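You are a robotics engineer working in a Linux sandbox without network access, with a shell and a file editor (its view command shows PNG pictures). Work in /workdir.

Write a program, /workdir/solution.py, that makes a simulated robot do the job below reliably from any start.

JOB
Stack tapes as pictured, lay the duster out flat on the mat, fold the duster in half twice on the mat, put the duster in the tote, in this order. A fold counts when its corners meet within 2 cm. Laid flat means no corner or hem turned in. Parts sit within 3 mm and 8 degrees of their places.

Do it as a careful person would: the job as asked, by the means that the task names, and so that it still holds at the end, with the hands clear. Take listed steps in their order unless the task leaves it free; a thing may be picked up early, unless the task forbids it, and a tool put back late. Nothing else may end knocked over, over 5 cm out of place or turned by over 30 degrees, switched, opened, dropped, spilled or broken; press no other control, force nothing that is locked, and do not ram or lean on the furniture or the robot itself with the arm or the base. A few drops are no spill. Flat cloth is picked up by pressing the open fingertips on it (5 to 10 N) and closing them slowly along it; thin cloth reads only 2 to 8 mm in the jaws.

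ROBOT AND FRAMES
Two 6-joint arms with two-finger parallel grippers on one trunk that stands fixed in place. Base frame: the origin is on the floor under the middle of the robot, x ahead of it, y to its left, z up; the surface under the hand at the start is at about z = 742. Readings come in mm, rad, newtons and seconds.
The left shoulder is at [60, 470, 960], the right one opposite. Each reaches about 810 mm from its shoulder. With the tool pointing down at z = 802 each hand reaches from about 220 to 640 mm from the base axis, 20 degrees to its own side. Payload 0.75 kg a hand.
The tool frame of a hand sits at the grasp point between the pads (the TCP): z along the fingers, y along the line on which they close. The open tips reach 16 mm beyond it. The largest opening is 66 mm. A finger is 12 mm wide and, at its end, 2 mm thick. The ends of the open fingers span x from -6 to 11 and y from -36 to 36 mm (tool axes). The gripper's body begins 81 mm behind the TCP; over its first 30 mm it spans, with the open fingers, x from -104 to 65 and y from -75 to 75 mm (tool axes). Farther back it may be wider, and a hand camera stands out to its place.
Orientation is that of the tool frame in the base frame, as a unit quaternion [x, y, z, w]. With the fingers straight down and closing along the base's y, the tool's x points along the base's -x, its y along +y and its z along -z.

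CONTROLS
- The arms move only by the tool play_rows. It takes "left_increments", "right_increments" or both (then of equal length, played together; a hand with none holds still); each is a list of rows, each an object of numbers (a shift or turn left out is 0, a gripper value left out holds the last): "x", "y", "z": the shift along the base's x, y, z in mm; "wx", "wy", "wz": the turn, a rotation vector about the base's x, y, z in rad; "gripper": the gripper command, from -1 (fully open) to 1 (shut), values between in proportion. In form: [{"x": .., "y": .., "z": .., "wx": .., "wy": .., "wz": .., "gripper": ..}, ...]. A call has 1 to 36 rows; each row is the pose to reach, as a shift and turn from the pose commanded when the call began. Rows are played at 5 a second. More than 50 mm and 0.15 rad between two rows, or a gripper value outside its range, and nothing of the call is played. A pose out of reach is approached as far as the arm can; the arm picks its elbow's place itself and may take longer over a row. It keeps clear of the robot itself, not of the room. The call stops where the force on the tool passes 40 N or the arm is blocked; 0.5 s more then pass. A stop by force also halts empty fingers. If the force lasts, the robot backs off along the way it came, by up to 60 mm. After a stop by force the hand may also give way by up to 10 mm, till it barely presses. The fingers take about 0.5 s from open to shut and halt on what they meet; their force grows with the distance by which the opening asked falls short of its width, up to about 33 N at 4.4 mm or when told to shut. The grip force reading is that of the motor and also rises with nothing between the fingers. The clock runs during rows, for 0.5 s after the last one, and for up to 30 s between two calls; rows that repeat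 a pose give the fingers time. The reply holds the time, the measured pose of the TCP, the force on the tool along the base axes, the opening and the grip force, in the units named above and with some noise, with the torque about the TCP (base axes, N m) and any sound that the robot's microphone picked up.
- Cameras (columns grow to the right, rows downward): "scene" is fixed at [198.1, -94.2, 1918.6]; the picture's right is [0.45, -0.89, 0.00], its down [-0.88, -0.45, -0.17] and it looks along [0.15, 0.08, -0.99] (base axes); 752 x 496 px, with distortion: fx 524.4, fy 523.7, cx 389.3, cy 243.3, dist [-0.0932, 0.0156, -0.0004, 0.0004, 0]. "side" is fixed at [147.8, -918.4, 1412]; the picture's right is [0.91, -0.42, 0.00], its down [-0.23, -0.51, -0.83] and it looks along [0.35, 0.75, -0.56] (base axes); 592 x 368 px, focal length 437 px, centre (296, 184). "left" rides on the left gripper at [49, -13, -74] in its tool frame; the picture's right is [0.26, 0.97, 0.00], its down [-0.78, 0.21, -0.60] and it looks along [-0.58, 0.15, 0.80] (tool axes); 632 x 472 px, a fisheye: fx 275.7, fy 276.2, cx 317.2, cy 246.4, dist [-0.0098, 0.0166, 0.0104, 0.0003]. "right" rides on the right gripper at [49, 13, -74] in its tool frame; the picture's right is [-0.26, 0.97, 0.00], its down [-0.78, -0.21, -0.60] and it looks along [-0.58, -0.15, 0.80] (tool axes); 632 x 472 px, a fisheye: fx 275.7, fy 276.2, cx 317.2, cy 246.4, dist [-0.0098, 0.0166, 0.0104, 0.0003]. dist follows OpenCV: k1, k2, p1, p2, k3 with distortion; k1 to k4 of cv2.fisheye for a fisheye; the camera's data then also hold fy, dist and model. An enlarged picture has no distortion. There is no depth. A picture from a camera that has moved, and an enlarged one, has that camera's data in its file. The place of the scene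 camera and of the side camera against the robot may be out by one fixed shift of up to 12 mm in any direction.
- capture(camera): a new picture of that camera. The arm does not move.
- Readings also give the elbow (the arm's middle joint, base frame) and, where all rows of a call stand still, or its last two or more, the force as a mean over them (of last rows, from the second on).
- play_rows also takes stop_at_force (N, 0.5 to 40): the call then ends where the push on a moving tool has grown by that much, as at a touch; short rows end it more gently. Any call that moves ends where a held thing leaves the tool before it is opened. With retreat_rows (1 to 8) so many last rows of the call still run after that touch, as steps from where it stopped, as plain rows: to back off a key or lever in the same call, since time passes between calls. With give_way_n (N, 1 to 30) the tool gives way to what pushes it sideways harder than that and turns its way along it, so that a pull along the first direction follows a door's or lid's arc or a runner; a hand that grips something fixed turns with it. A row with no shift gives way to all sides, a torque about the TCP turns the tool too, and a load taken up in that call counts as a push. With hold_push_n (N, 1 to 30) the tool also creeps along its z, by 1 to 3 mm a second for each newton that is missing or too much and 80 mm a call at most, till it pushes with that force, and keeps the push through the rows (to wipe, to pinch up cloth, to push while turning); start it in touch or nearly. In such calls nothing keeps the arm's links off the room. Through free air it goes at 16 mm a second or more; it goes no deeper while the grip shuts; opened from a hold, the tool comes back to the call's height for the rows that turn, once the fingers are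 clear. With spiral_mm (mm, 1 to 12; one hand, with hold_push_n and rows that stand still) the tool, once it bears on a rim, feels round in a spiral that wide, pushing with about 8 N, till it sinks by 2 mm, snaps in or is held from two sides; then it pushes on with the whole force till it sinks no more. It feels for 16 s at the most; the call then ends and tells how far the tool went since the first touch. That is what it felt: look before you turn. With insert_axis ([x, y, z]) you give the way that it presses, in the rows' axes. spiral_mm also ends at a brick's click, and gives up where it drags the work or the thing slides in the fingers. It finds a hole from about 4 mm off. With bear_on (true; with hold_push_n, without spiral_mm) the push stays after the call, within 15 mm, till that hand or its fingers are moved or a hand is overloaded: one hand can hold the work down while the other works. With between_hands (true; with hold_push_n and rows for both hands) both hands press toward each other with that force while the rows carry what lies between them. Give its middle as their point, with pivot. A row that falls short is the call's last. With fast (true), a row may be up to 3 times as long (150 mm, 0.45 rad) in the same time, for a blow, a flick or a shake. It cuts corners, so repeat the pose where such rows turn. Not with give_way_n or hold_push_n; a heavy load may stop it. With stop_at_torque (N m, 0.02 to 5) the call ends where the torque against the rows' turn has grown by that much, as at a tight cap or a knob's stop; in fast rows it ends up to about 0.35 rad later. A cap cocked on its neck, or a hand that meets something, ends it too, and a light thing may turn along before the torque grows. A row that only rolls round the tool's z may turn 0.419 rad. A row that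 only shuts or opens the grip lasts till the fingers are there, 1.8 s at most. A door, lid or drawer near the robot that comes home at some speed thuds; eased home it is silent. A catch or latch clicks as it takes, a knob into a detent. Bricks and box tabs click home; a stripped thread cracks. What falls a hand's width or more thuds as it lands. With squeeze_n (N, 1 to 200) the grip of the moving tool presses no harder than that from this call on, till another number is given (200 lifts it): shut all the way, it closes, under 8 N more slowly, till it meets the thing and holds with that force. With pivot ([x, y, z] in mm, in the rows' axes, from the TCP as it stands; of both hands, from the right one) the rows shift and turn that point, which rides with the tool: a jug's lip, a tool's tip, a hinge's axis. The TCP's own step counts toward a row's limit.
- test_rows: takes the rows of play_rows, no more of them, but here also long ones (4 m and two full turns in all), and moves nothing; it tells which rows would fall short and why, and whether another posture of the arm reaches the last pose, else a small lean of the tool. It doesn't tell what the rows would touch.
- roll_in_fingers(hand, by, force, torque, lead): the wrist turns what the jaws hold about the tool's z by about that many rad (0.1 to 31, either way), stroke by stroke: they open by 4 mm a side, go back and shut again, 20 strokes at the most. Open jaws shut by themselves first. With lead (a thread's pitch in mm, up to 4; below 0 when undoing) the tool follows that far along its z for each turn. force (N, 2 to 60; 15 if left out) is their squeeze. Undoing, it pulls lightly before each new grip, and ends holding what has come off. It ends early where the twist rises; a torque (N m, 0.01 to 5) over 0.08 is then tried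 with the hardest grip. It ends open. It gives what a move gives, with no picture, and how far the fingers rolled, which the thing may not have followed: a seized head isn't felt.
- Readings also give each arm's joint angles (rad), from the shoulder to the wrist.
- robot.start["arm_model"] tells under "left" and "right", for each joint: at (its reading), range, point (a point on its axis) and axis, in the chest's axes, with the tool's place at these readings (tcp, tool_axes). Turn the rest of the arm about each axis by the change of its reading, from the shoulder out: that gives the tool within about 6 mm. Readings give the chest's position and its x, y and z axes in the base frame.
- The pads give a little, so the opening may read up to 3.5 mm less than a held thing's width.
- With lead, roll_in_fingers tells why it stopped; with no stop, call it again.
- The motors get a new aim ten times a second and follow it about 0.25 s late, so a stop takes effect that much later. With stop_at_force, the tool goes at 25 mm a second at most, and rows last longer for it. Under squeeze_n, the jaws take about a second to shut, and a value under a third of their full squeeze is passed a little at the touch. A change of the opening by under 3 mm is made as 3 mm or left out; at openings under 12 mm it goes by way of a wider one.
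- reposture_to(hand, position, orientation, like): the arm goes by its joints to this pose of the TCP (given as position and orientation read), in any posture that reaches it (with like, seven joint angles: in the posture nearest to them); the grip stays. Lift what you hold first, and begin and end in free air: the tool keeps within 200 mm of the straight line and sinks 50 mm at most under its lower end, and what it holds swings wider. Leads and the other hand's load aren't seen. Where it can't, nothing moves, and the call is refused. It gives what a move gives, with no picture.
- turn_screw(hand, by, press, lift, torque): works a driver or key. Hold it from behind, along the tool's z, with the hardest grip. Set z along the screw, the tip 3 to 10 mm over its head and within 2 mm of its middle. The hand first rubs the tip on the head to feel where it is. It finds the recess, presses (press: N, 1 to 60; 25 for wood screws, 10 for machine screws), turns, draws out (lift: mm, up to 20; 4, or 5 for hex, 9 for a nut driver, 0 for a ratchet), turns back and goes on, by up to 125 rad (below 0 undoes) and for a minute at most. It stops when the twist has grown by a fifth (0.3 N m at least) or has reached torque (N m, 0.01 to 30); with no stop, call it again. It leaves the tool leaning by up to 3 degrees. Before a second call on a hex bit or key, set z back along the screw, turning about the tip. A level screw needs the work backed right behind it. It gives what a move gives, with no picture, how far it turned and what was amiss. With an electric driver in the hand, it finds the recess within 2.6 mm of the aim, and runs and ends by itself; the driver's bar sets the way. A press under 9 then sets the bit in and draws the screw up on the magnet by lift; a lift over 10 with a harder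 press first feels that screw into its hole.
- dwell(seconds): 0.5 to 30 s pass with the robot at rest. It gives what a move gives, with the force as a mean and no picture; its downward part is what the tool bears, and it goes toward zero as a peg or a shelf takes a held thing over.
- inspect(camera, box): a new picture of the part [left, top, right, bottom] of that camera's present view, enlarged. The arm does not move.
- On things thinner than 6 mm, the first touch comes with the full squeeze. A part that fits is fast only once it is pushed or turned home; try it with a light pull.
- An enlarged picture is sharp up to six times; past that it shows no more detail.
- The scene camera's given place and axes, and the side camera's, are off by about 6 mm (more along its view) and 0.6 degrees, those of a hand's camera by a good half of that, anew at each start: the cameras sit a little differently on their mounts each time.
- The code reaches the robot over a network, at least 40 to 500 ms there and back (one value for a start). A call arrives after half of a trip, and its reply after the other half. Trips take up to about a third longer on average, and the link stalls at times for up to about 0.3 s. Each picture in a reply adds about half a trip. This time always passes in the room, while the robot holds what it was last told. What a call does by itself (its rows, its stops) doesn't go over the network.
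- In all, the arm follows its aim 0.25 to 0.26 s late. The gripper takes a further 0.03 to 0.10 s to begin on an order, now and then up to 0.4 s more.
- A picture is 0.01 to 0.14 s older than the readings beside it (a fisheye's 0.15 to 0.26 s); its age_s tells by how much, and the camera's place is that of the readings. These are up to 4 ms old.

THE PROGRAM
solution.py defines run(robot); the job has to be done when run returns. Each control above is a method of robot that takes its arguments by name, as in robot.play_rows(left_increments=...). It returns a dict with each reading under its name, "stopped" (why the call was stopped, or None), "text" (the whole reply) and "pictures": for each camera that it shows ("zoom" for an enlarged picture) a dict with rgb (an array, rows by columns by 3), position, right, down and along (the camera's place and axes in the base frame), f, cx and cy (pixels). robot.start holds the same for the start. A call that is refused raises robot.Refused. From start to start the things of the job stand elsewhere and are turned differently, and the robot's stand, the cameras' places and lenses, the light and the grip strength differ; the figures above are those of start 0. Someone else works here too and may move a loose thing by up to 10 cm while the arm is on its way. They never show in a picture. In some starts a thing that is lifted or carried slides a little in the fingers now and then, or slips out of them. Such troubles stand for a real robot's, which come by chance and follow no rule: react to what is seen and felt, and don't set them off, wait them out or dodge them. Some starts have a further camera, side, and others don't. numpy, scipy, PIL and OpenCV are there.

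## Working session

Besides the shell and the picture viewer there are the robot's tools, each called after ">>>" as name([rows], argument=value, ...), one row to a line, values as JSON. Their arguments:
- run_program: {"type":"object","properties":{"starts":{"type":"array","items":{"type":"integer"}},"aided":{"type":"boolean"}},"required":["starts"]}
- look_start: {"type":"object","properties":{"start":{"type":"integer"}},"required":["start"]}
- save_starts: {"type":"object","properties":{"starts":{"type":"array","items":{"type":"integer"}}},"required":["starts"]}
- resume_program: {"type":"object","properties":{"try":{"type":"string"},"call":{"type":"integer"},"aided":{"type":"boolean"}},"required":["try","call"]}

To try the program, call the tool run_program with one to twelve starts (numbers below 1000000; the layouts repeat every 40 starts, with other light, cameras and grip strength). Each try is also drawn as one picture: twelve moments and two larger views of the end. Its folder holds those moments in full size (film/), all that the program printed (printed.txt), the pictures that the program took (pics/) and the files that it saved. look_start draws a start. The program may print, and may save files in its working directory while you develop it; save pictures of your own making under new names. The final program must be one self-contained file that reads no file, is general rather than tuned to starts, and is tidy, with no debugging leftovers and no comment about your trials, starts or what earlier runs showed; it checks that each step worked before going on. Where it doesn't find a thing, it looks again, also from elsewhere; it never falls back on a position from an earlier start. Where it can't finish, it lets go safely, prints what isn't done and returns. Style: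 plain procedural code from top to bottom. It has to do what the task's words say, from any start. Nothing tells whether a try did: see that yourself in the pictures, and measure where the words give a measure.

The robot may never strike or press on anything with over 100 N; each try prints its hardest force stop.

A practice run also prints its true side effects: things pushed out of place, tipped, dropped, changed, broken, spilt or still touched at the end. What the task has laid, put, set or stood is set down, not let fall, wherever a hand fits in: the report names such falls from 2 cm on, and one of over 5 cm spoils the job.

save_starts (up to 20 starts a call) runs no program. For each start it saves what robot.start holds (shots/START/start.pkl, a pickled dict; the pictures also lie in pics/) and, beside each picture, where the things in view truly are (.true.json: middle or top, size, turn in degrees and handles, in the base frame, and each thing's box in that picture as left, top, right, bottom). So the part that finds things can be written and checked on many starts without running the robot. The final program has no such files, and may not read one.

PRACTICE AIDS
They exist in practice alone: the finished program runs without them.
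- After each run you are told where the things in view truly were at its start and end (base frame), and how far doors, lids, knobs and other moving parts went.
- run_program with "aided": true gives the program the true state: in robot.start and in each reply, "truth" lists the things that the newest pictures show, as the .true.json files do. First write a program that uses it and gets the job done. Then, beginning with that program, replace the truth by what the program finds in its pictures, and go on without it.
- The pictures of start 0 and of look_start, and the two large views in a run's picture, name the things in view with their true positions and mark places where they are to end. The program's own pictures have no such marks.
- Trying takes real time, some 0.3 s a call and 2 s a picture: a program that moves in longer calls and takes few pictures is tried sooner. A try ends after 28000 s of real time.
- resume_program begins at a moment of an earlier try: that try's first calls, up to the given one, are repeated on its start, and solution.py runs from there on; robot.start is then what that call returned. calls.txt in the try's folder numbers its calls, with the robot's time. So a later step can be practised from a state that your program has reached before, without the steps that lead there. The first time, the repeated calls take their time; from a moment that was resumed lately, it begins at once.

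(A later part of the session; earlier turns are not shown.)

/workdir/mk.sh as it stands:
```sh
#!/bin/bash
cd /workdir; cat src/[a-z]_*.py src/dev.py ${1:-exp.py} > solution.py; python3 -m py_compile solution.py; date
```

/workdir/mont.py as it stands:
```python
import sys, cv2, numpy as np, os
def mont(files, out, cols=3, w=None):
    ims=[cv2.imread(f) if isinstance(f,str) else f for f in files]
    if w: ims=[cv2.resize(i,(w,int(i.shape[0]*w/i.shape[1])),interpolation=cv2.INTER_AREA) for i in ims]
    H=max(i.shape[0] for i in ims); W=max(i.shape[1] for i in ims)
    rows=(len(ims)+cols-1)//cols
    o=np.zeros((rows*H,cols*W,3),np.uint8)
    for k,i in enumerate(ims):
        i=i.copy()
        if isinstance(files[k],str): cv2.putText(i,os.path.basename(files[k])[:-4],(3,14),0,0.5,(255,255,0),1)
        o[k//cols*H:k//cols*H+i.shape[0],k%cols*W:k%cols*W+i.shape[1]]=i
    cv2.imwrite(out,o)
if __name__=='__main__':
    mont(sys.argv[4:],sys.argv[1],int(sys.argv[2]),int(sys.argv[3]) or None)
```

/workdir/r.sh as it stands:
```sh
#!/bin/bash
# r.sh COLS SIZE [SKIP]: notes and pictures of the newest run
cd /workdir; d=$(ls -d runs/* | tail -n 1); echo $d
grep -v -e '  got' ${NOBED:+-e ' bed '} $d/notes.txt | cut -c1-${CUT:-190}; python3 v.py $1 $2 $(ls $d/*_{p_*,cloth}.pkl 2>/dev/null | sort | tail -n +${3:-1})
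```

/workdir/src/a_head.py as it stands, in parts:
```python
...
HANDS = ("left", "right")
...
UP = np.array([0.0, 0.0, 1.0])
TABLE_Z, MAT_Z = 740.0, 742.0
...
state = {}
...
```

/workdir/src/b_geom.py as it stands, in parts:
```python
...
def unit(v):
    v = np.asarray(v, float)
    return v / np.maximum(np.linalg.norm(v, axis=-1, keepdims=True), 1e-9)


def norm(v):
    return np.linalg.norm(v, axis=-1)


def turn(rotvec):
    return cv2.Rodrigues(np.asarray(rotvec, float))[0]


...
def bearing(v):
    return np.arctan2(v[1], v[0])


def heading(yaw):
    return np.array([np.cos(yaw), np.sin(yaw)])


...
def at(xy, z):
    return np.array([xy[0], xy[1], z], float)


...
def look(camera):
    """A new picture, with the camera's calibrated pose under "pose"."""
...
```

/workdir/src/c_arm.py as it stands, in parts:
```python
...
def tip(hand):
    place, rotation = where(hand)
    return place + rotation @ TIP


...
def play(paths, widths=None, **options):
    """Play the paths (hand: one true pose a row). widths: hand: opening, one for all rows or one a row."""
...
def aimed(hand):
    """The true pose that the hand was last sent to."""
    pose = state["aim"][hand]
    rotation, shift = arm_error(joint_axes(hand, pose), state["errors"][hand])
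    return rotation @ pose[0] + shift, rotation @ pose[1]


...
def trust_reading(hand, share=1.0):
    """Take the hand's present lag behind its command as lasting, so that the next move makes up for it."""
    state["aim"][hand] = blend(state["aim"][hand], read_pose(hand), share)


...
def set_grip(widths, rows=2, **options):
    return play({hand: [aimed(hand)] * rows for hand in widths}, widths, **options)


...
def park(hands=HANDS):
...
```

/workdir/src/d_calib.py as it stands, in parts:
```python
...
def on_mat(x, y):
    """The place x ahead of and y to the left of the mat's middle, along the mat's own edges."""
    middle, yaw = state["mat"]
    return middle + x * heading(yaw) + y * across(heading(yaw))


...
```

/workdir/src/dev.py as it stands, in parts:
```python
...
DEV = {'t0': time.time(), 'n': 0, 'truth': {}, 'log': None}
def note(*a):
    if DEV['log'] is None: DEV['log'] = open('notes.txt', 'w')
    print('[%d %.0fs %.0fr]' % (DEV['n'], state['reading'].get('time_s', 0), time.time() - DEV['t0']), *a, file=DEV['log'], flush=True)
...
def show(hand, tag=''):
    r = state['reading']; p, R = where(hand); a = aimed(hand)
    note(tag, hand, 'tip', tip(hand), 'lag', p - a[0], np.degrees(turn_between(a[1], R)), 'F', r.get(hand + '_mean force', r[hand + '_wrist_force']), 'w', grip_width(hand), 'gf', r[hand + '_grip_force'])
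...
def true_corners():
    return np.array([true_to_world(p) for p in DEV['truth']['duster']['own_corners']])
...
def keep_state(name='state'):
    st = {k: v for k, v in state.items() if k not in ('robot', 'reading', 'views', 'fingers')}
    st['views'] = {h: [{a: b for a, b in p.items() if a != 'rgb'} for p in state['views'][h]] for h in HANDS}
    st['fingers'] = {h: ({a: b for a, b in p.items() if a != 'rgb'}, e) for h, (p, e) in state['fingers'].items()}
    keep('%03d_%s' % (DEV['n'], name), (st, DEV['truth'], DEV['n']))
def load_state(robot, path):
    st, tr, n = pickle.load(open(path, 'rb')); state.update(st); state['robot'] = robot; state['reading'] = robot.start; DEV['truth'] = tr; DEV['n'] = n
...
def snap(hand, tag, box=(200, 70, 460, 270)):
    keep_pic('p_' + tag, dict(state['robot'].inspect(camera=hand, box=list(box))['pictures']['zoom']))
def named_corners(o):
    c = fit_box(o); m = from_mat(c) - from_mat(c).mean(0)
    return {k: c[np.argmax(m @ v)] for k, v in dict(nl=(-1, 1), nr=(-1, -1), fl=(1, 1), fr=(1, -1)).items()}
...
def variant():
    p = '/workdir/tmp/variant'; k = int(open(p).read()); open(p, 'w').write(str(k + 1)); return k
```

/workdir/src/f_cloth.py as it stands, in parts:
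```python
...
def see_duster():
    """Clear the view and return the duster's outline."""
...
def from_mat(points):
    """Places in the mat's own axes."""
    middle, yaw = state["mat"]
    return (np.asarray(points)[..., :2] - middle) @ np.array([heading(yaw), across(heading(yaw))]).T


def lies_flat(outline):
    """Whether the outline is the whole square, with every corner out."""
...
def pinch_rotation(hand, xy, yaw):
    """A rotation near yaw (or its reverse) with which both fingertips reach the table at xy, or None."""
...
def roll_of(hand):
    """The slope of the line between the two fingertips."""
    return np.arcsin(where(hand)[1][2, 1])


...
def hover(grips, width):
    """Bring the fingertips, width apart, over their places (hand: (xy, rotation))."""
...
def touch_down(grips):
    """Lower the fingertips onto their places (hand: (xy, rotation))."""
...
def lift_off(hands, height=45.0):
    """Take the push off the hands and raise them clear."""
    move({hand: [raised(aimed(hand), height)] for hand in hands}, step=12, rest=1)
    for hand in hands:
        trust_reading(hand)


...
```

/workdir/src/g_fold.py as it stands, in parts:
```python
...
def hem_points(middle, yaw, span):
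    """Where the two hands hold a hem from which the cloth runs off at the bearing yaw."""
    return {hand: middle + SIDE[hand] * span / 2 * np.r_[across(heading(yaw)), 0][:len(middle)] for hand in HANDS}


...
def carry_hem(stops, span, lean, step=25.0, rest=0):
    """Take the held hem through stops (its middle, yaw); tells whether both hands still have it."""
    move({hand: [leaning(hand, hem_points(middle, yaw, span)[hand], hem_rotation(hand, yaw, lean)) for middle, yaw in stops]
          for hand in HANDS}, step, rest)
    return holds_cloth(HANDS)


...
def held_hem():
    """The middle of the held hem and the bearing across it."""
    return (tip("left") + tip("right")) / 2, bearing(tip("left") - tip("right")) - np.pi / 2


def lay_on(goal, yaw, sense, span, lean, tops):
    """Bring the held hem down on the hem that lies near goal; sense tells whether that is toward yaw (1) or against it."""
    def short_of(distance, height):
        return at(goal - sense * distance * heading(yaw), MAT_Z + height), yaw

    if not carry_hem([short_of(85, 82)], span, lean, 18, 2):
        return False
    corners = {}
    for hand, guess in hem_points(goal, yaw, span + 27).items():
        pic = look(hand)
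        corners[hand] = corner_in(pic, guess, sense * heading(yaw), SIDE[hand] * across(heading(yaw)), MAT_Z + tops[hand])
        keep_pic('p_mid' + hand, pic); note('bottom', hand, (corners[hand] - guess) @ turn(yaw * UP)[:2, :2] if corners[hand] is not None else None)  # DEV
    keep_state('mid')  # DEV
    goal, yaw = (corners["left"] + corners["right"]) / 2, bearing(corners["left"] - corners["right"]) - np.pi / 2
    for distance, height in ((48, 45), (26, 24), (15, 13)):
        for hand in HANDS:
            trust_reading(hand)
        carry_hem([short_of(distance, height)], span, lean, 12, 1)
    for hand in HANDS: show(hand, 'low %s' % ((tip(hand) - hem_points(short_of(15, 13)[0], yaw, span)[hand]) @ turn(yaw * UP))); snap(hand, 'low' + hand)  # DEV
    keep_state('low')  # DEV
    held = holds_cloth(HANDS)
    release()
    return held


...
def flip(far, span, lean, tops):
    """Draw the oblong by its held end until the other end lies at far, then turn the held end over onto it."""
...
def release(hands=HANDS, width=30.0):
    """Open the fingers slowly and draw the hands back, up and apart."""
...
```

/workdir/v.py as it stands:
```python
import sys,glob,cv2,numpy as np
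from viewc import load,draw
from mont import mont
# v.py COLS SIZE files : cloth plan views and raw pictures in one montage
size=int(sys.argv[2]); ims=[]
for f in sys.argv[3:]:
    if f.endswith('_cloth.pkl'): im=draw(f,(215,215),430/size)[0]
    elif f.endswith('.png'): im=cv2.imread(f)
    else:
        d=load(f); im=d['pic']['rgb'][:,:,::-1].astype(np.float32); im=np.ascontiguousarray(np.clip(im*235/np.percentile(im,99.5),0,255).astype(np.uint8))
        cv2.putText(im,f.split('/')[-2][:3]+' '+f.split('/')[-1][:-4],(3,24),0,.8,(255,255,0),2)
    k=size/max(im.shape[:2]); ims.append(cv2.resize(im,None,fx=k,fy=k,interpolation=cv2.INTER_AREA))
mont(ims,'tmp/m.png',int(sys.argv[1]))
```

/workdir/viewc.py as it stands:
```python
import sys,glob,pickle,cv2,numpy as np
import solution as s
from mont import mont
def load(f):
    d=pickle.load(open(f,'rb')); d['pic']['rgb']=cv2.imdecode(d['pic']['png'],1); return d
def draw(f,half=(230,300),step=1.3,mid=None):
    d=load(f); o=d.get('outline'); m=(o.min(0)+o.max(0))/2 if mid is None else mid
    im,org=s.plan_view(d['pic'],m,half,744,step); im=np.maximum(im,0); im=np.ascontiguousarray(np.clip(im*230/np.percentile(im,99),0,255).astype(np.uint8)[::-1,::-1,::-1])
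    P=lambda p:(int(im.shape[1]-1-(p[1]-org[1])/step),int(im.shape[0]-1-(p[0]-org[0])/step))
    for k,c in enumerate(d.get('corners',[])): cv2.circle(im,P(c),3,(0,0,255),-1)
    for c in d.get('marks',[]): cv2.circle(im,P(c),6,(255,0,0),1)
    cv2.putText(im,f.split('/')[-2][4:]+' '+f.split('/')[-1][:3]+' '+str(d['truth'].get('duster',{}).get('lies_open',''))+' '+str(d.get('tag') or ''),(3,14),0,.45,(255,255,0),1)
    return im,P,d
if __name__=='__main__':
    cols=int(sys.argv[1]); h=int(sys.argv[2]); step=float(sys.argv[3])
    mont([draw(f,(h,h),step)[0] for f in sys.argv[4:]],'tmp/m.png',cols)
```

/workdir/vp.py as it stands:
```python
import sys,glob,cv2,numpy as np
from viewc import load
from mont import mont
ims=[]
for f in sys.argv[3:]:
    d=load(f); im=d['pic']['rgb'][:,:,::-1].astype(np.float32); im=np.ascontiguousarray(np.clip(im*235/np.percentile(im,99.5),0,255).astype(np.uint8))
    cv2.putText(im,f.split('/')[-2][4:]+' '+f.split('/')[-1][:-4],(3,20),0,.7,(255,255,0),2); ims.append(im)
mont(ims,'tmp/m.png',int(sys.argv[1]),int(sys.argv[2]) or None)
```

>>> resume_program(try="028_start0", call=276, aided=true)

```text
start 0: the program ran to its end; ended at 491 s after 30 calls; force stops 0; side effects: duster is still touched; picture: runs/029_start0/film.png
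truly, at the start (base frame, mm): black tape roll middle [372.0, 129.0, 749.0], turned 34.0 degrees; red tape roll middle [277.0, 145.0, 749.0], turned 92.0 degrees; green tape roll middle [330.0, 399.0, 749.0], turned 91.0 degrees; yellow tape roll middle [356.0, 279.0, 749.0], turned -162.0 degrees; duster middle [538.0, 201.0, 758.0], its own corners [[592.0, 240.0, 741.0], [631.0, 174.0, 754.0], [463.0, 193.0, 741.0], [465.0, 296.0, 741.0]], 26% lying open; mat top [418.0, -118.0, 742.0], turned -90.0 degrees; tote top [463.0, -453.0, 744.0], turned -90.0 degrees
truly, at the end (base frame, mm): black tape roll middle [303.0, -454.0, 753.0], turned -43.0 degrees; red tape roll middle [302.0, -454.0, 772.0], turned 24.0 degrees; green tape roll middle [303.0, -453.0, 791.0], turned -19.0 degrees; yellow tape roll middle [303.0, -452.0, 810.0], turned 106.0 degrees; duster middle [391.0, -84.0, 753.0], its own corners [[534.0, -12.0, 760.0], [554.0, -23.0, 750.0], [265.0, -7.0, 767.0], [264.0, -22.0, 787.0]], 46% lying open; mat top [418.0, -118.0, 742.0], turned -90.0 degrees; tote top [463.0, -453.0, 744.0], turned -90.0 degrees; tote middle [418.0, -453.0, 782.0], turned -90.0 degrees
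```

```bash
cd /workdir && d=runs/029_start0; cut -c1-170 $d/notes.txt; python3 vp.py 6 290 $d/*p_left*.pkl $d/*p_right*.pkl
```

```text
[278 460s 60r] cloth open 0.49 0.5 [[141, 99, 762], [146, 101, 749], [-160, 109, 743], [-156, 106, 757]]
[282 468s 68r] near [ 0.2 -3.6  6. ] left tip [273.7 -25.8 748. ] lag [ 0.2 -3.4  5. ] [-1.1 -0.2 -0. ] F [0.3, -0.6, 3.4] w 45.4 gf 0.0
[282 468s 68r] near [2.1 2.5 5.9] right tip [ 271.1 -146.2  747.9] lag [2.  2.3 4.9] [ 0.5 -0.4 -0.2] F [-5.8, -7.1, 15.6] w 45.7 gf 0.1
[285 473s 80r] bed {'left': ([3.0, -2.9, 2.4], 746.61, 748.49), 'right': ([3.6, -2.9, 4.0], 749.57, 752.89)}
[287 476s 86r] bed {'left': ([3.7, 0.1, 2.9], 746.57, 747.34), 'right': ([4.0, 1.0, 1.4], 749.42, 748.58)}
[288 477s 89r]   got {'left': (2.4, 746.35), 'right': (0.6, 748.26)}
[289 478s 91r]   got {'left': (2.7, 746.38), 'right': (1.1, 748.57)}
[290 478s 92r] off [ 2.6 -6.8  4.4] left tip [276.1 -28.9 746.4] lag [0. 0. 0.] [0. 0. 0.] F [0.52, 1.92, 13.01] w 45.4 gf 0.1
[291 478s 93r] off [8.8 2.4 6.6] right tip [ 277.7 -146.3  748.6] lag [0. 0. 0.] [0. 0. 0.] F [-1.7, -2.3, 8.61] w 46.4 gf 1.3
[293 479s 97r]  left tip [278.  -29.2 746.5] lag [ 1.8 -0.3  0.2] [-0.2 -0.4  0.3] F [1.4, -1.3, 9.4] w 31.7 gf 0.1
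[294 479s 98r]  right tip [ 278.4 -146.8  748.6] lag [ 0.8 -0.5  0. ] [-0.2  0.4 -0.5] F [0.5, -2.8, 6.6] w 32.0 gf 1.7
[296 481s 103r]  left tip [279.5 -29.  746.6] lag [ 3.3 -0.2  0.3] [-0.2 -0.8  0.1] F [3.9, -3.9, 5.9] w 22.7 gf 1.5
[297 481s 104r]  right tip [ 278.3 -147.1  748.6] lag [ 0.7 -0.8  0. ] [-0.1  0.6 -0.5] F [-0.7, -2.9, 7.6] w 22.7 gf 1.1
[299 483s 108r]  left tip [281.7 -28.5 746.9] lag [5.5 0.2 0.6] [-0.3 -0.8  0.7] F [0.1, 0.4, 7.9] w 13.3 gf 1.3
[300 483s 109r]  right tip [ 276.4 -145.6  748.5] lag [-1.2  0.7 -0. ] [-0.3  0.6 -0.3] F [0.0, -2.1, 6.5] w 13.0 gf 0.9
[302 489s 127r]  left tip [283.2 -27.9 747.2] lag [7.  0.7 1. ] [-0.2 -0.7  0.7] F [0.9, 1.1, 8.2] w 4.3 gf 6.9
[303 489s 128r]  right tip [ 275.2 -144.2  748.4] lag [-2.4  2.  -0.2] [-0.1  0.7 -0.3] F [0.2, -0.9, 6.9] w 5.4 gf 5.7
[305 491s 134r]  left tip [269.9 -24.5 771.2] lag [0. 0. 0.] [ 0.  0. -0.] F [1.4, -6.4, -5.2] w 4.0 gf 4.7
[306 491s 135r]  right tip [ 268.7 -145.1  784.3] lag [ 0. -0.  0.] [ 0. -0.  0.] F [0.5, 4.8, -5.9] w 5.0 gf 4.4
```

View /workdir/tmp/m.png

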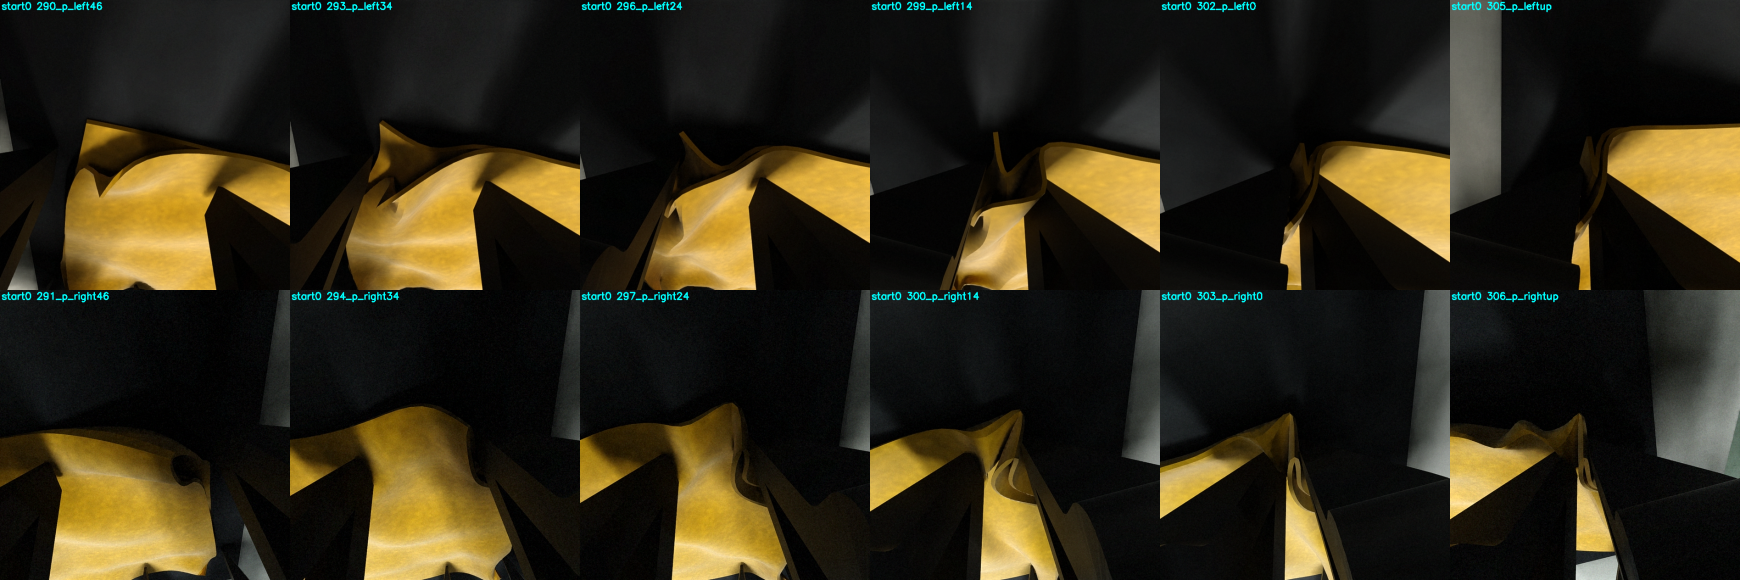

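```bash
cd /workdir && python3 - <<'E'
p='src/g_fold.py'; s=open(p).read()
s=s.replace("for distance, height in ((48, 45), (26, 24), (15, 13)):","tab = DEV.get('tab', 15)\n    for distance, height in ((tab + 28, 42), (tab + 11, 24), (tab, 13)):").replace("short_of(15, 13)","short_of(tab, 13)")
s=s.replace("short_of(85, 82)","short_of(90, 75)")
open(p,'w').write(s)
E
cat > exp.py <<'E'
def sweep(ways, follow):
    starts = {h: aimed(h) for h in ways}; W = max(map(grip_width, ways))
    ws = np.r_[np.arange(W - 5, 13, -5), 12]
    play({h: [(starts[h][0] + at(follow * (W - w) / 2 * ways[h], 0), starts[h][1]) for w in ws] for h in ways}, {h: ws for h in ways})
    for h in ways: show(h, 'swept')
    set_grip({h: 0 for h in ways}, 1)
@guarded
def run(robot):
    load_state(robot, '/workdir/runs/029_start0/289_bed.pkl')
    lean = dict(left=0.52, right=0.52); tops = dict(left=3, right=5)
    mid, yaw = held_hem(); way = heading(yaw)
    sweep({h: way for h in HANDS}, 1.1)
    box = (230, 110, 430, 260)
    lift_off(HANDS)
    for h in HANDS: snap(h, h + 'up', box); show(h)
    look('scene'); note(np.c_[from_mat(true_corners()), true_corners()[:, 2]].round().astype(int).tolist())
    keep_state('held')
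    DEV['tab'] = 32
    mid, yaw = held_hem()
    far = mid[:2] + (25 - from_mat(mid)[0]) / np.cos(yaw) * heading(yaw)
    flip(far, 122, lean, tops)
    o = see_duster(); lies_flat(o)
E
./mk.sh
```

```text
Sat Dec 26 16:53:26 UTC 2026
```

>>> resume_program(try="029_start0", call=289, aided=true)

```text
start 0: the program ran to its end; ended at 510 s after 23 calls; force stops 0; side effects: none; picture: runs/030_start0/film.png
truly, at the start (base frame, mm): black tape roll middle [372.0, 129.0, 749.0], turned 34.0 degrees; red tape roll middle [277.0, 145.0, 749.0], turned 92.0 degrees; green tape roll middle [330.0, 399.0, 749.0], turned 91.0 degrees; yellow tape roll middle [356.0, 279.0, 749.0], turned -162.0 degrees; duster middle [538.0, 201.0, 758.0], its own corners [[592.0, 240.0, 741.0], [631.0, 174.0, 754.0], [463.0, 193.0, 741.0], [465.0, 296.0, 741.0]], 26% lying open; mat top [418.0, -118.0, 742.0], turned -90.0 degrees; tote top [463.0, -453.0, 744.0], turned -90.0 degrees
truly, at the end (base frame, mm): black tape roll middle [303.0, -454.0, 753.0], turned -43.0 degrees; red tape roll middle [302.0, -454.0, 772.0], turned 24.0 degrees; green tape roll middle [303.0, -453.0, 791.0], turned -19.0 degrees; yellow tape roll middle [303.0, -452.0, 810.0], turned 106.0 degrees; duster middle [382.0, -93.0, 748.0], its own corners [[440.0, -8.0, 752.0], [448.0, -19.0, 745.0], [437.0, -20.0, 762.0], [461.0, -28.0, 744.0]], 26% lying open; mat top [418.0, -118.0, 742.0], turned -90.0 degrees; tote top [463.0, -453.0, 744.0], turned -90.0 degrees; tote middle [418.0, -453.0, 782.0], turned -90.0 degrees; wire hank middle [295.0, -931.0, 753.0], turned 90.0 degrees
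```

```bash
cd /workdir && ./r.sh 5 320 1
```

```text
runs/030_start0
[290 481s 37r] swept left tip [287.5 -30.7 746.8] lag [-7.5 -2.1  0.5] [ 0.2  0.1 -0.1] F [-4.6, 5.3, 12.6] w 11.5 gf 0.0
[290 481s 37r] swept right tip [ 288.2 -145.5  748.2] lag [-8.   0.6 -0.3] [-0.4  1.3 -0.1] F [-5.6, -5.9, 12.0] w 12.2 gf 0.1
[293 488s 55r]  left tip [286.5 -24.7 773.3] lag [ 0. -0.  0.] [-0. -0.  0.] F [3.2, -8.6, -4.1] w 3.6 gf 8.0
[294 488s 57r]  right tip [ 287.4 -145.6  782.8] lag [0. 0. 0.] [-0. -0.  0.] F [1.0, 4.4, -6.1] w 4.3 gf 33.2
[295 488s 58r] [[134, 102, 761], [146, 99, 749], [-135, 111, 770], [-136, 96, 790]]
[296 491s 64r] drawn left tip [251.7 -25.1 906.8] lag [ 3.9 -0.9 -5.2] [0.5 0.5 0.2] F [0.6, -4.8, -3.6] w 3.6 gf 7.4
[297 491s 65r] drawn right tip [ 250.4 -147.5  911.1] lag [ 1.6 -1.1 -0.9] [-0.1  0.3 -0.1] F [-0.4, 3.3, -5.0] w 4.3 gf 33.5
[301 495s 76r] bottom left [  8.2 -10. ]
[302 495s 78r] bottom right [ 14.9 -11.1]
[305 500s 91r] low [2.  0.2 1.5] left tip [423.  -35.  756.5] lag [2.1 0.2 1.5] [-0.   0.1  0.4] F [-6.1, 5.0, 2.7] w 3.6 gf 7.6
[306 500s 92r] low [-0.6  1.8  2. ] right tip [ 426.6 -155.4  757. ] lag [-0.6  1.6  2. ] [0.4 0.4 0.2] F [-7.3, -1.7, 3.3] w 4.7 gf 33.1
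[312 509s 111r] cloth open 0.26 0.26 [[22, 110, 752], [30, 99, 745], [19, 98, 762], [43, 90, 744]]
[312 509s 111r] flat? open 0.259 sides [174.  157.2 154.1 165.8] gaps [ 6.3  2.8  0.7 19. ] stray 12.5 at [[-122.0, 103.0], [-107.0, -54.0], [47.0, -53.0], [52.0, 113.0]]
```

View /workdir/tmp/m.png

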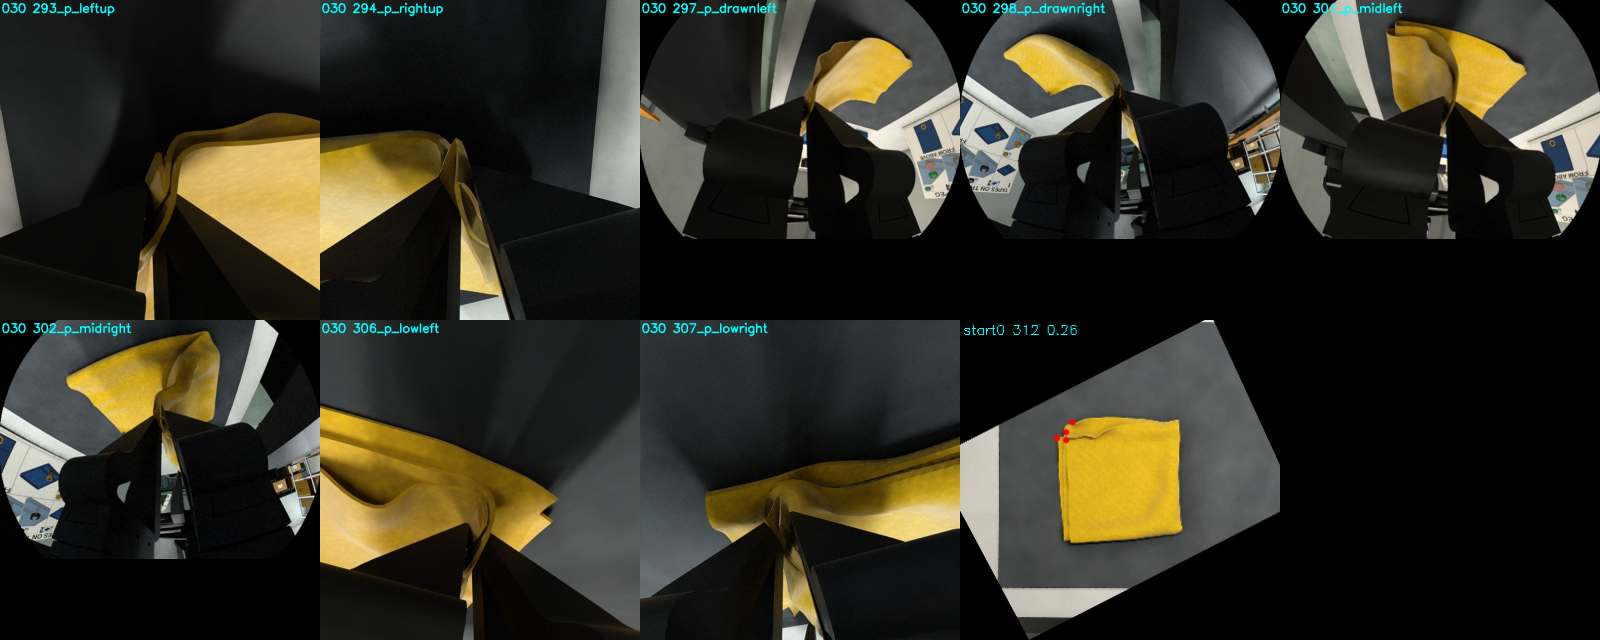

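```bash
cd /workdir && cat >> src/dev.py <<'E'
def tc(tag=''):
    look('scene'); c = true_corners()
    note(tag, np.c_[from_mat(c), c[:, 2]].round().astype(int).tolist(), 'spread %.0f' % norm(c[:, None] - c[None]).max())
E
cat > exp.py <<'E'
def iron(hand, corner, out, inset=30, width=48, roll=0.03):
    start = corner - inset * out
    rot = pinch_rotation(hand, start, bearing(out) + np.pi / 2)
    sense = np.sign(rot[:2, 1] @ out)
    out = sense * unit(rot[:2, 1]); start = corner - inset * out
    rot = turn(sense * roll * unit(np.cross(rot[:, 1], UP))) @ rot
    grips = {hand: (start, rot)}
    hover(grips, 0.); touch_down(grips)
    play({hand: [aimed(hand)] * 5}, hold_push_n=4, insert_axis=[0, 0, -1]); show(hand, 'pressed roll %.1f' % np.degrees(sense * roll_of(hand)))
    box = (230, 110, 430, 260)
    snap(hand, hand + 'a', box)
    ws = np.linspace(14, width, 6); a = aimed(hand)
    play({hand: [(a[0] + at((w / 2 + 4) * out, 0), a[1]) for w in ws]}, {hand: ws}); show(hand, 'ironed %s' % (tip(hand)[:2] - start - width / 2 * out))
    snap(hand, hand + 'b', box)
    lift_off([hand]); snap(hand, hand + 'c', box)
@guarded
def run(robot):
    load_state(robot, '/workdir/runs/028_start0/276_state.pkl')
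    tc('start')
    state['reading'] = robot.dwell(seconds=10); tc('dwelt')
    c = named_corners(see_duster())
    iron('left', c['nl'], unit((-1, 1))); park(); tc('near ironed')
    iron('left', c['fl'], unit((1, 1))); 
    o = see_duster(); lies_flat(o)
E
./mk.sh
```

```text
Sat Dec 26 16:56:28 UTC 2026
```

>>> resume_program(try="028_start0", call=276, aided=true)

```text
start 0: the program ran to its end; ended at 508 s after 30 calls; force stops 0; side effects: none; picture: runs/031_start0/film.png
truly, at the start (base frame, mm): black tape roll middle [372.0, 129.0, 749.0], turned 34.0 degrees; red tape roll middle [277.0, 145.0, 749.0], turned 92.0 degrees; green tape roll middle [330.0, 399.0, 749.0], turned 91.0 degrees; yellow tape roll middle [356.0, 279.0, 749.0], turned -162.0 degrees; duster middle [538.0, 201.0, 758.0], its own corners [[592.0, 240.0, 741.0], [631.0, 174.0, 754.0], [463.0, 193.0, 741.0], [465.0, 296.0, 741.0]], 26% lying open; mat top [418.0, -118.0, 742.0], turned -90.0 degrees; tote top [463.0, -453.0, 744.0], turned -90.0 degrees
truly, at the end (base frame, mm): black tape roll middle [303.0, -454.0, 753.0], turned -43.0 degrees; red tape roll middle [302.0, -454.0, 772.0], turned 24.0 degrees; green tape roll middle [303.0, -453.0, 791.0], turned -19.0 degrees; yellow tape roll middle [303.0, -452.0, 810.0], turned 106.0 degrees; duster middle [409.0, -83.0, 745.0], its own corners [[559.0, -3.0, 757.0], [565.0, -16.0, 747.0], [258.0, -9.0, 743.0], [254.0, 0.0, 752.0]], 51% lying open; mat top [418.0, -118.0, 742.0], turned -90.0 degrees; tote top [463.0, -453.0, 744.0], turned -90.0 degrees; tote middle [418.0, -453.0, 782.0], turned -90.0 degrees; wire hank middle [295.0, -931.0, 753.0], turned 90.0 degrees
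```

```bash
cd /workdir && ./r.sh 4 320 1
```

```text
runs/031_start0
[277 460s 1r] start [[141, 99, 762], [146, 101, 749], [-160, 109, 743], [-156, 106, 757]] spread 306
[279 471s 8r] dwelt [[141, 99, 762], [146, 101, 749], [-160, 109, 743], [-156, 106, 757]] spread 306
[281 471s 10r] cloth open 0.49 0.5 [[141, 99, 762], [146, 101, 749], [-160, 109, 743], [-156, 106, 757]]
[285 480s 17r] near [0.2 0.1 3.7] left tip [279.8 -27.4 745.7] lag [ 0.1 -0.   2.7] [ 0.2 -0.5  0.5] F [-2.9, 10.6, 7.2] w 0.0 gf 25.8
[286 482s 21r] pressed roll 1.4 left tip [280.  -28.  745.7] lag [0. 0. 0.] [0. 0. 0.] F [-3.8, 9.71, 6.87] w 0.0 gf 25.7
[288 484s 27r] ironed [ 3.2 -2.5] left tip [265.9 -13.1 745.7] lag [ 5.7 -4.7  0.1] [-1.  -0.3 -0. ] F [5.0, -11.6, 4.1] w 48.6 gf 1.7
[293 491s 37r] near ironed [[140, 102, 762], [146, 101, 749], [-160, 109, 743], [-164, 118, 752]] spread 310
[297 499s 42r] near [ 1.4 -0.5  6.2] left tip [549.5 -32.7 748.2] lag [ 1.5 -0.4  5.2] [-0.5 -0.2 -0.1] F [-5.3, 4.9, 7.8] w 0.0 gf 25.0
[298 500s 46r] pressed roll 1.5 left tip [549.7 -32.8 748.2] lag [0. 0. 0.] [0. 0. 0.] F [-6.63, 6.68, 7.92] w 0.0 gf 25.4
[300 502s 51r] ironed [-4.  -7.1] left tip [561.  -22.4 748.5] lag [-8.2 -9.4  0.4] [-0.1  0.3 -0.5] F [-4.2, 2.2, 5.7] w 47.9 gf 0.7
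[306 508s 61r] cloth open 0.50 0.51 [[141, 115, 757], [147, 102, 747], [-160, 109, 743], [-164, 118, 752]]
[306 508s 61r] flat? open 0.504 sides [157.3 316.6 160.8 314.5] gaps [4.4 2.1 4.  1.4] stray 4.9 at [[-166.0, -41.0], [150.0, -46.0], [149.0, 115.0], [-165.0, 116.0]]
```

View /workdir/tmp/m.png

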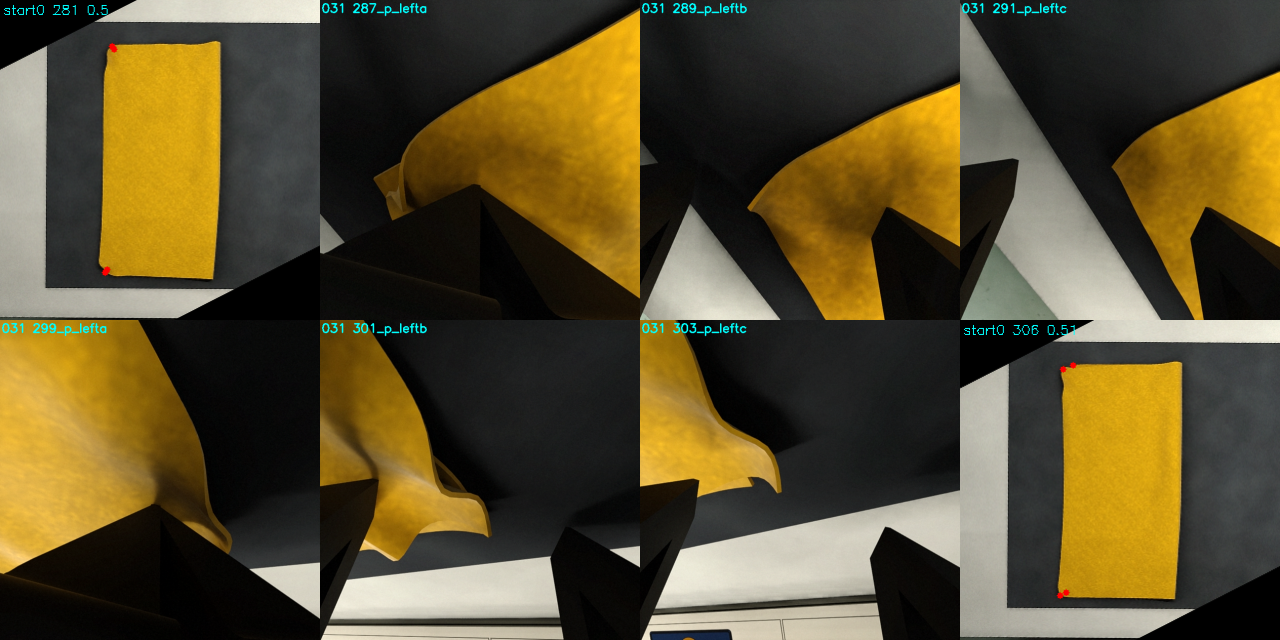

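```bash
cd /workdir && ls runs/028_start0/*.pkl | tr '\n' ' '; echo 0 > tmp/variant; cat > exp.py <<'E'
@guarded
def run(robot):
    load_state(robot, '/workdir/runs/028_start0/266_mid.pkl')
    k = variant()
    height, slide, dz = [(28, 0, 0), (13, 34, -4), (22, 40, -12), (13, 0, 0)][k]
    lean = dict(left=0, right=0); span = 292
    goal = (on_mat(146, 101) + on_mat(-160, 109)) / 2; yaw = bearing(on_mat(-160, 109) - on_mat(146, 101)) - np.pi / 2
    tab = 20
    S = lambda d, z: (at(goal - d * heading(yaw), MAT_Z + z), yaw)
    for d, z in ((tab + 28, 45), (tab + 10, height + 9), (tab, height)):
        for h in HANDS: trust_reading(h)
        carry_hem([S(d, z)], span, lean, 12, 1)
    for h in HANDS: show(h, 'low %s' % ((tip(h) - hem_points(S(tab, height)[0], yaw, span)[h]) @ turn(yaw * UP)))
    if slide:
        set_grip({h: 14 for h in HANDS}, 1)
        for h in HANDS: trust_reading(h)
        carry_hem([S(tab - 10, height + dz), S(tab - slide - 7, height + dz)], span, lean, 8, 0)
        for h in HANDS: show(h, 'slid')
    release()
    park(); tc(str(k)); c = true_corners()
    note('top-bottom', [((c[a] - c[b]) @ turn(yaw * UP)).round().tolist() for a, b in ((3, 2), (0, 1))])
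E
./mk.sh
```

```text
runs/028_start0/265_p_midleft.pkl runs/028_start0/266_mid.pkl runs/028_start0/266_p_midright.pkl runs/028_start0/270_p_lowleft.pkl runs/028_start0/271_low.pkl runs/028_start0/271_p_lowright.pkl runs/028_start0/276_cloth.pkl runs/028_start0/276_state.pkl runs/028_start0/278_p_hoverleft.pkl runs/028_start0/279_p_hoverright.pkl runs/028_start0/291_held.pkl runs/028_start0/293_p_drawnleft.pkl runs/028_start0/294_p_drawnright.pkl runs/028_start0/297_p_midleft.pkl runs/028_start0/298_mid.pkl runs/028_start0/298_p_midright.pkl runs/028_start0/302_p_lowleft.pkl runs/028_start0/303_low.pkl runs/028_start0/303_p_lowright.pkl runs/028_start0/308_cloth.pkl runs/028_start0/308_state.pkl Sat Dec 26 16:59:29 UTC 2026
```

>>> resume_program(try="028_start0", call=266, aided=true)

```text
start 0: the program ran to its end; ended at 459 s after 7 calls; force stops 0; side effects: none; picture: runs/032_start0/film.png
truly, at the start (base frame, mm): black tape roll middle [372.0, 129.0, 749.0], turned 34.0 degrees; red tape roll middle [277.0, 145.0, 749.0], turned 92.0 degrees; green tape roll middle [330.0, 399.0, 749.0], turned 91.0 degrees; yellow tape roll middle [356.0, 279.0, 749.0], turned -162.0 degrees; duster middle [538.0, 201.0, 758.0], its own corners [[592.0, 240.0, 741.0], [631.0, 174.0, 754.0], [463.0, 193.0, 741.0], [465.0, 296.0, 741.0]], 26% lying open; mat top [418.0, -118.0, 742.0], turned -90.0 degrees; tote top [463.0, -453.0, 744.0], turned -90.0 degrees
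truly, at the end (base frame, mm): black tape roll middle [303.0, -454.0, 753.0], turned -43.0 degrees; red tape roll middle [302.0, -454.0, 772.0], turned 24.0 degrees; green tape roll middle [303.0, -453.0, 791.0], turned -19.0 degrees; yellow tape roll middle [303.0, -452.0, 810.0], turned 106.0 degrees; duster middle [409.0, -84.0, 746.0], its own corners [[559.0, -12.0, 761.0], [564.0, -16.0, 748.0], [257.0, -9.0, 743.0], [259.0, -15.0, 757.0]], 50% lying open; mat top [418.0, -118.0, 742.0], turned -90.0 degrees; tote top [463.0, -453.0, 744.0], turned -90.0 degrees; tote middle [418.0, -453.0, 782.0], turned -90.0 degrees; wire hank middle [295.0, -931.0, 753.0], turned 90.0 degrees
```

>>> resume_program(try="028_start0", call=266, aided=true)

```text
start 0: the program ran to its end; ended at 463 s after 9 calls; force stops 0; side effects: none; picture: runs/033_start0/film.png
truly, at the start (base frame, mm): black tape roll middle [372.0, 129.0, 749.0], turned 34.0 degrees; red tape roll middle [277.0, 145.0, 749.0], turned 92.0 degrees; green tape roll middle [330.0, 399.0, 749.0], turned 91.0 degrees; yellow tape roll middle [356.0, 279.0, 749.0], turned -162.0 degrees; duster middle [538.0, 201.0, 758.0], its own corners [[592.0, 240.0, 741.0], [631.0, 174.0, 754.0], [463.0, 193.0, 741.0], [465.0, 296.0, 741.0]], 26% lying open; mat top [418.0, -118.0, 742.0], turned -90.0 degrees; tote top [463.0, -453.0, 744.0], turned -90.0 degrees
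truly, at the end (base frame, mm): black tape roll middle [303.0, -454.0, 753.0], turned -43.0 degrees; red tape roll middle [302.0, -454.0, 772.0], turned 24.0 degrees; green tape roll middle [303.0, -453.0, 791.0], turned -19.0 degrees; yellow tape roll middle [303.0, -452.0, 810.0], turned 106.0 degrees; duster middle [409.0, -82.0, 746.0], its own corners [[557.0, 3.0, 756.0], [563.0, -18.0, 745.0], [258.0, -8.0, 743.0], [257.0, -11.0, 755.0]], 51% lying open; mat top [418.0, -118.0, 742.0], turned -90.0 degrees; tote top [463.0, -453.0, 744.0], turned -90.0 degrees; tote middle [418.0, -453.0, 782.0], turned -90.0 degrees; wire hank middle [295.0, -931.0, 753.0], turned 90.0 degrees
```

>>> resume_program(try="028_start0", call=266, aided=true)

```text
start 0: the program ran to its end; ended at 463 s after 9 calls; force stops 0; side effects: none; picture: runs/034_start0/film.png
truly, at the start (base frame, mm): black tape roll middle [372.0, 129.0, 749.0], turned 34.0 degrees; red tape roll middle [277.0, 145.0, 749.0], turned 92.0 degrees; green tape roll middle [330.0, 399.0, 749.0], turned 91.0 degrees; yellow tape roll middle [356.0, 279.0, 749.0], turned -162.0 degrees; duster middle [538.0, 201.0, 758.0], its own corners [[592.0, 240.0, 741.0], [631.0, 174.0, 754.0], [463.0, 193.0, 741.0], [465.0, 296.0, 741.0]], 26% lying open; mat top [418.0, -118.0, 742.0], turned -90.0 degrees; tote top [463.0, -453.0, 744.0], turned -90.0 degrees
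truly, at the end (base frame, mm): black tape roll middle [303.0, -454.0, 753.0], turned -43.0 degrees; red tape roll middle [302.0, -454.0, 772.0], turned 24.0 degrees; green tape roll middle [303.0, -453.0, 791.0], turned -19.0 degrees; yellow tape roll middle [303.0, -452.0, 810.0], turned 106.0 degrees; duster middle [409.0, -84.0, 746.0], its own corners [[559.0, -3.0, 751.0], [565.0, -17.0, 745.0], [257.0, -9.0, 743.0], [257.0, -8.0, 755.0]], 51% lying open; mat top [418.0, -118.0, 742.0], turned -90.0 degrees; tote top [463.0, -453.0, 744.0], turned -90.0 degrees; tote middle [418.0, -453.0, 782.0], turned -90.0 degrees; wire hank middle [295.0, -931.0, 753.0], turned 90.0 degrees
```

```bash
cd /workdir && cut -c1-150 runs/03[2-4]_start0/notes.txt
```

```text
[269 444s 44r] low [-0.6  0.9  0.9] left tip [265.4 -33.1 770.9] lag [-0.9 -0.7  0.9] [ 0.1 -0.  -0. ] F [5.9, -11.7, -3.6] w 2.5 gf 6.0
[269 444s 44r] low [-0.2 -0.3  0.3] right tip [558.4 -42.2 770.3] lag [ 0.2 -0.2  0.2] [ 0.1 -0.2 -0.2] F [-13.6, -10.4, 0.5] w 2.5 gf 14.1
[273 459s 64r] 0 [[141, 106, 761], [146, 102, 748], [-161, 109, 743], [-159, 103, 757]] spread 307
[273 459s 64r] top-bottom [[-6.0, -2.0, 14.0], [4.0, 5.0, 13.0]]
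[269 444s 13r] low [ 0.2  2.  -1.3] left tip [264.3 -32.2 753.7] lag [-1.8  0.1 -1.3] [ 0.2  0.5 -0.2] F [5.6, -12.5, -3.1] w 2.5 gf 6.0
[269 444s 13r] low [-0.4  1.1 -4.2] right tip [557.  -42.3 750.8] lag [-1.  -0.3 -4.1] [-0.3  0.3  0.2] F [-13.5, -10.7, 2.5] w 2.5 gf 13.7
[271 453s 31r] slid left tip [264.6   7.9 749.8] lag [-2.9 -0.7 -1.2] [-0.   0.4 -0.1] F [3.5, -9.2, -4.2] w 13.7 gf 0.0
[271 453s 31r] slid right tip [568.1 -10.4 752.4] lag [ 8.5 -9.1  1.4] [-0.3 -0.1 -1.1] F [-5.0, -5.4, 4.4] w 14.0 gf 0.2
[275 463s 43r] 1 [[139, 121, 756], [145, 100, 745], [-160, 110, 743], [-161, 107, 755]] spread 306
[275 463s 43r] top-bottom [[-3.0, 1.0, 12.0], [21.0, 7.0, 11.0]]
[269 444s 12r] low [-0.1  1.5 -0. ] left tip [264.8 -32.5 764. ] lag [-1.5 -0.1 -0. ] [-0.  -0.   0.1] F [5.5, -12.5, -3.2] w 2.5 gf 6.0
[269 444s 12r] low [ 0.1  0.2 -1.4] right tip [557.9 -41.8 762.6] lag [-0.2  0.1 -1.4] [ 0.1 -0.1  0.2] F [-13.4, -10.9, 1.5] w 2.5 gf 13.7
[271 453s 27r] slid left tip [266.2  14.3 753.2] lag [-1.4 -0.3  1.2] [-0.   0.4  0.2] F [4.1, -9.1, -4.7] w 13.7 gf 0.0
[271 453s 27r] slid right tip [566.1  -0.8 753. ] lag [ 6.4 -5.7  1. ] [-0.1  0.  -0.5] F [-4.0, -5.8, 3.0] w 14.4 gf 0.0
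[275 463s 34r] 2 [[141, 115, 751], [147, 101, 745], [-161, 109, 743], [-161, 110, 755]] spread 308
[275 463s 34r] top-bottom [[1.0, 0.0, 12.0], [14.0, 6.0, 6.0]]
```

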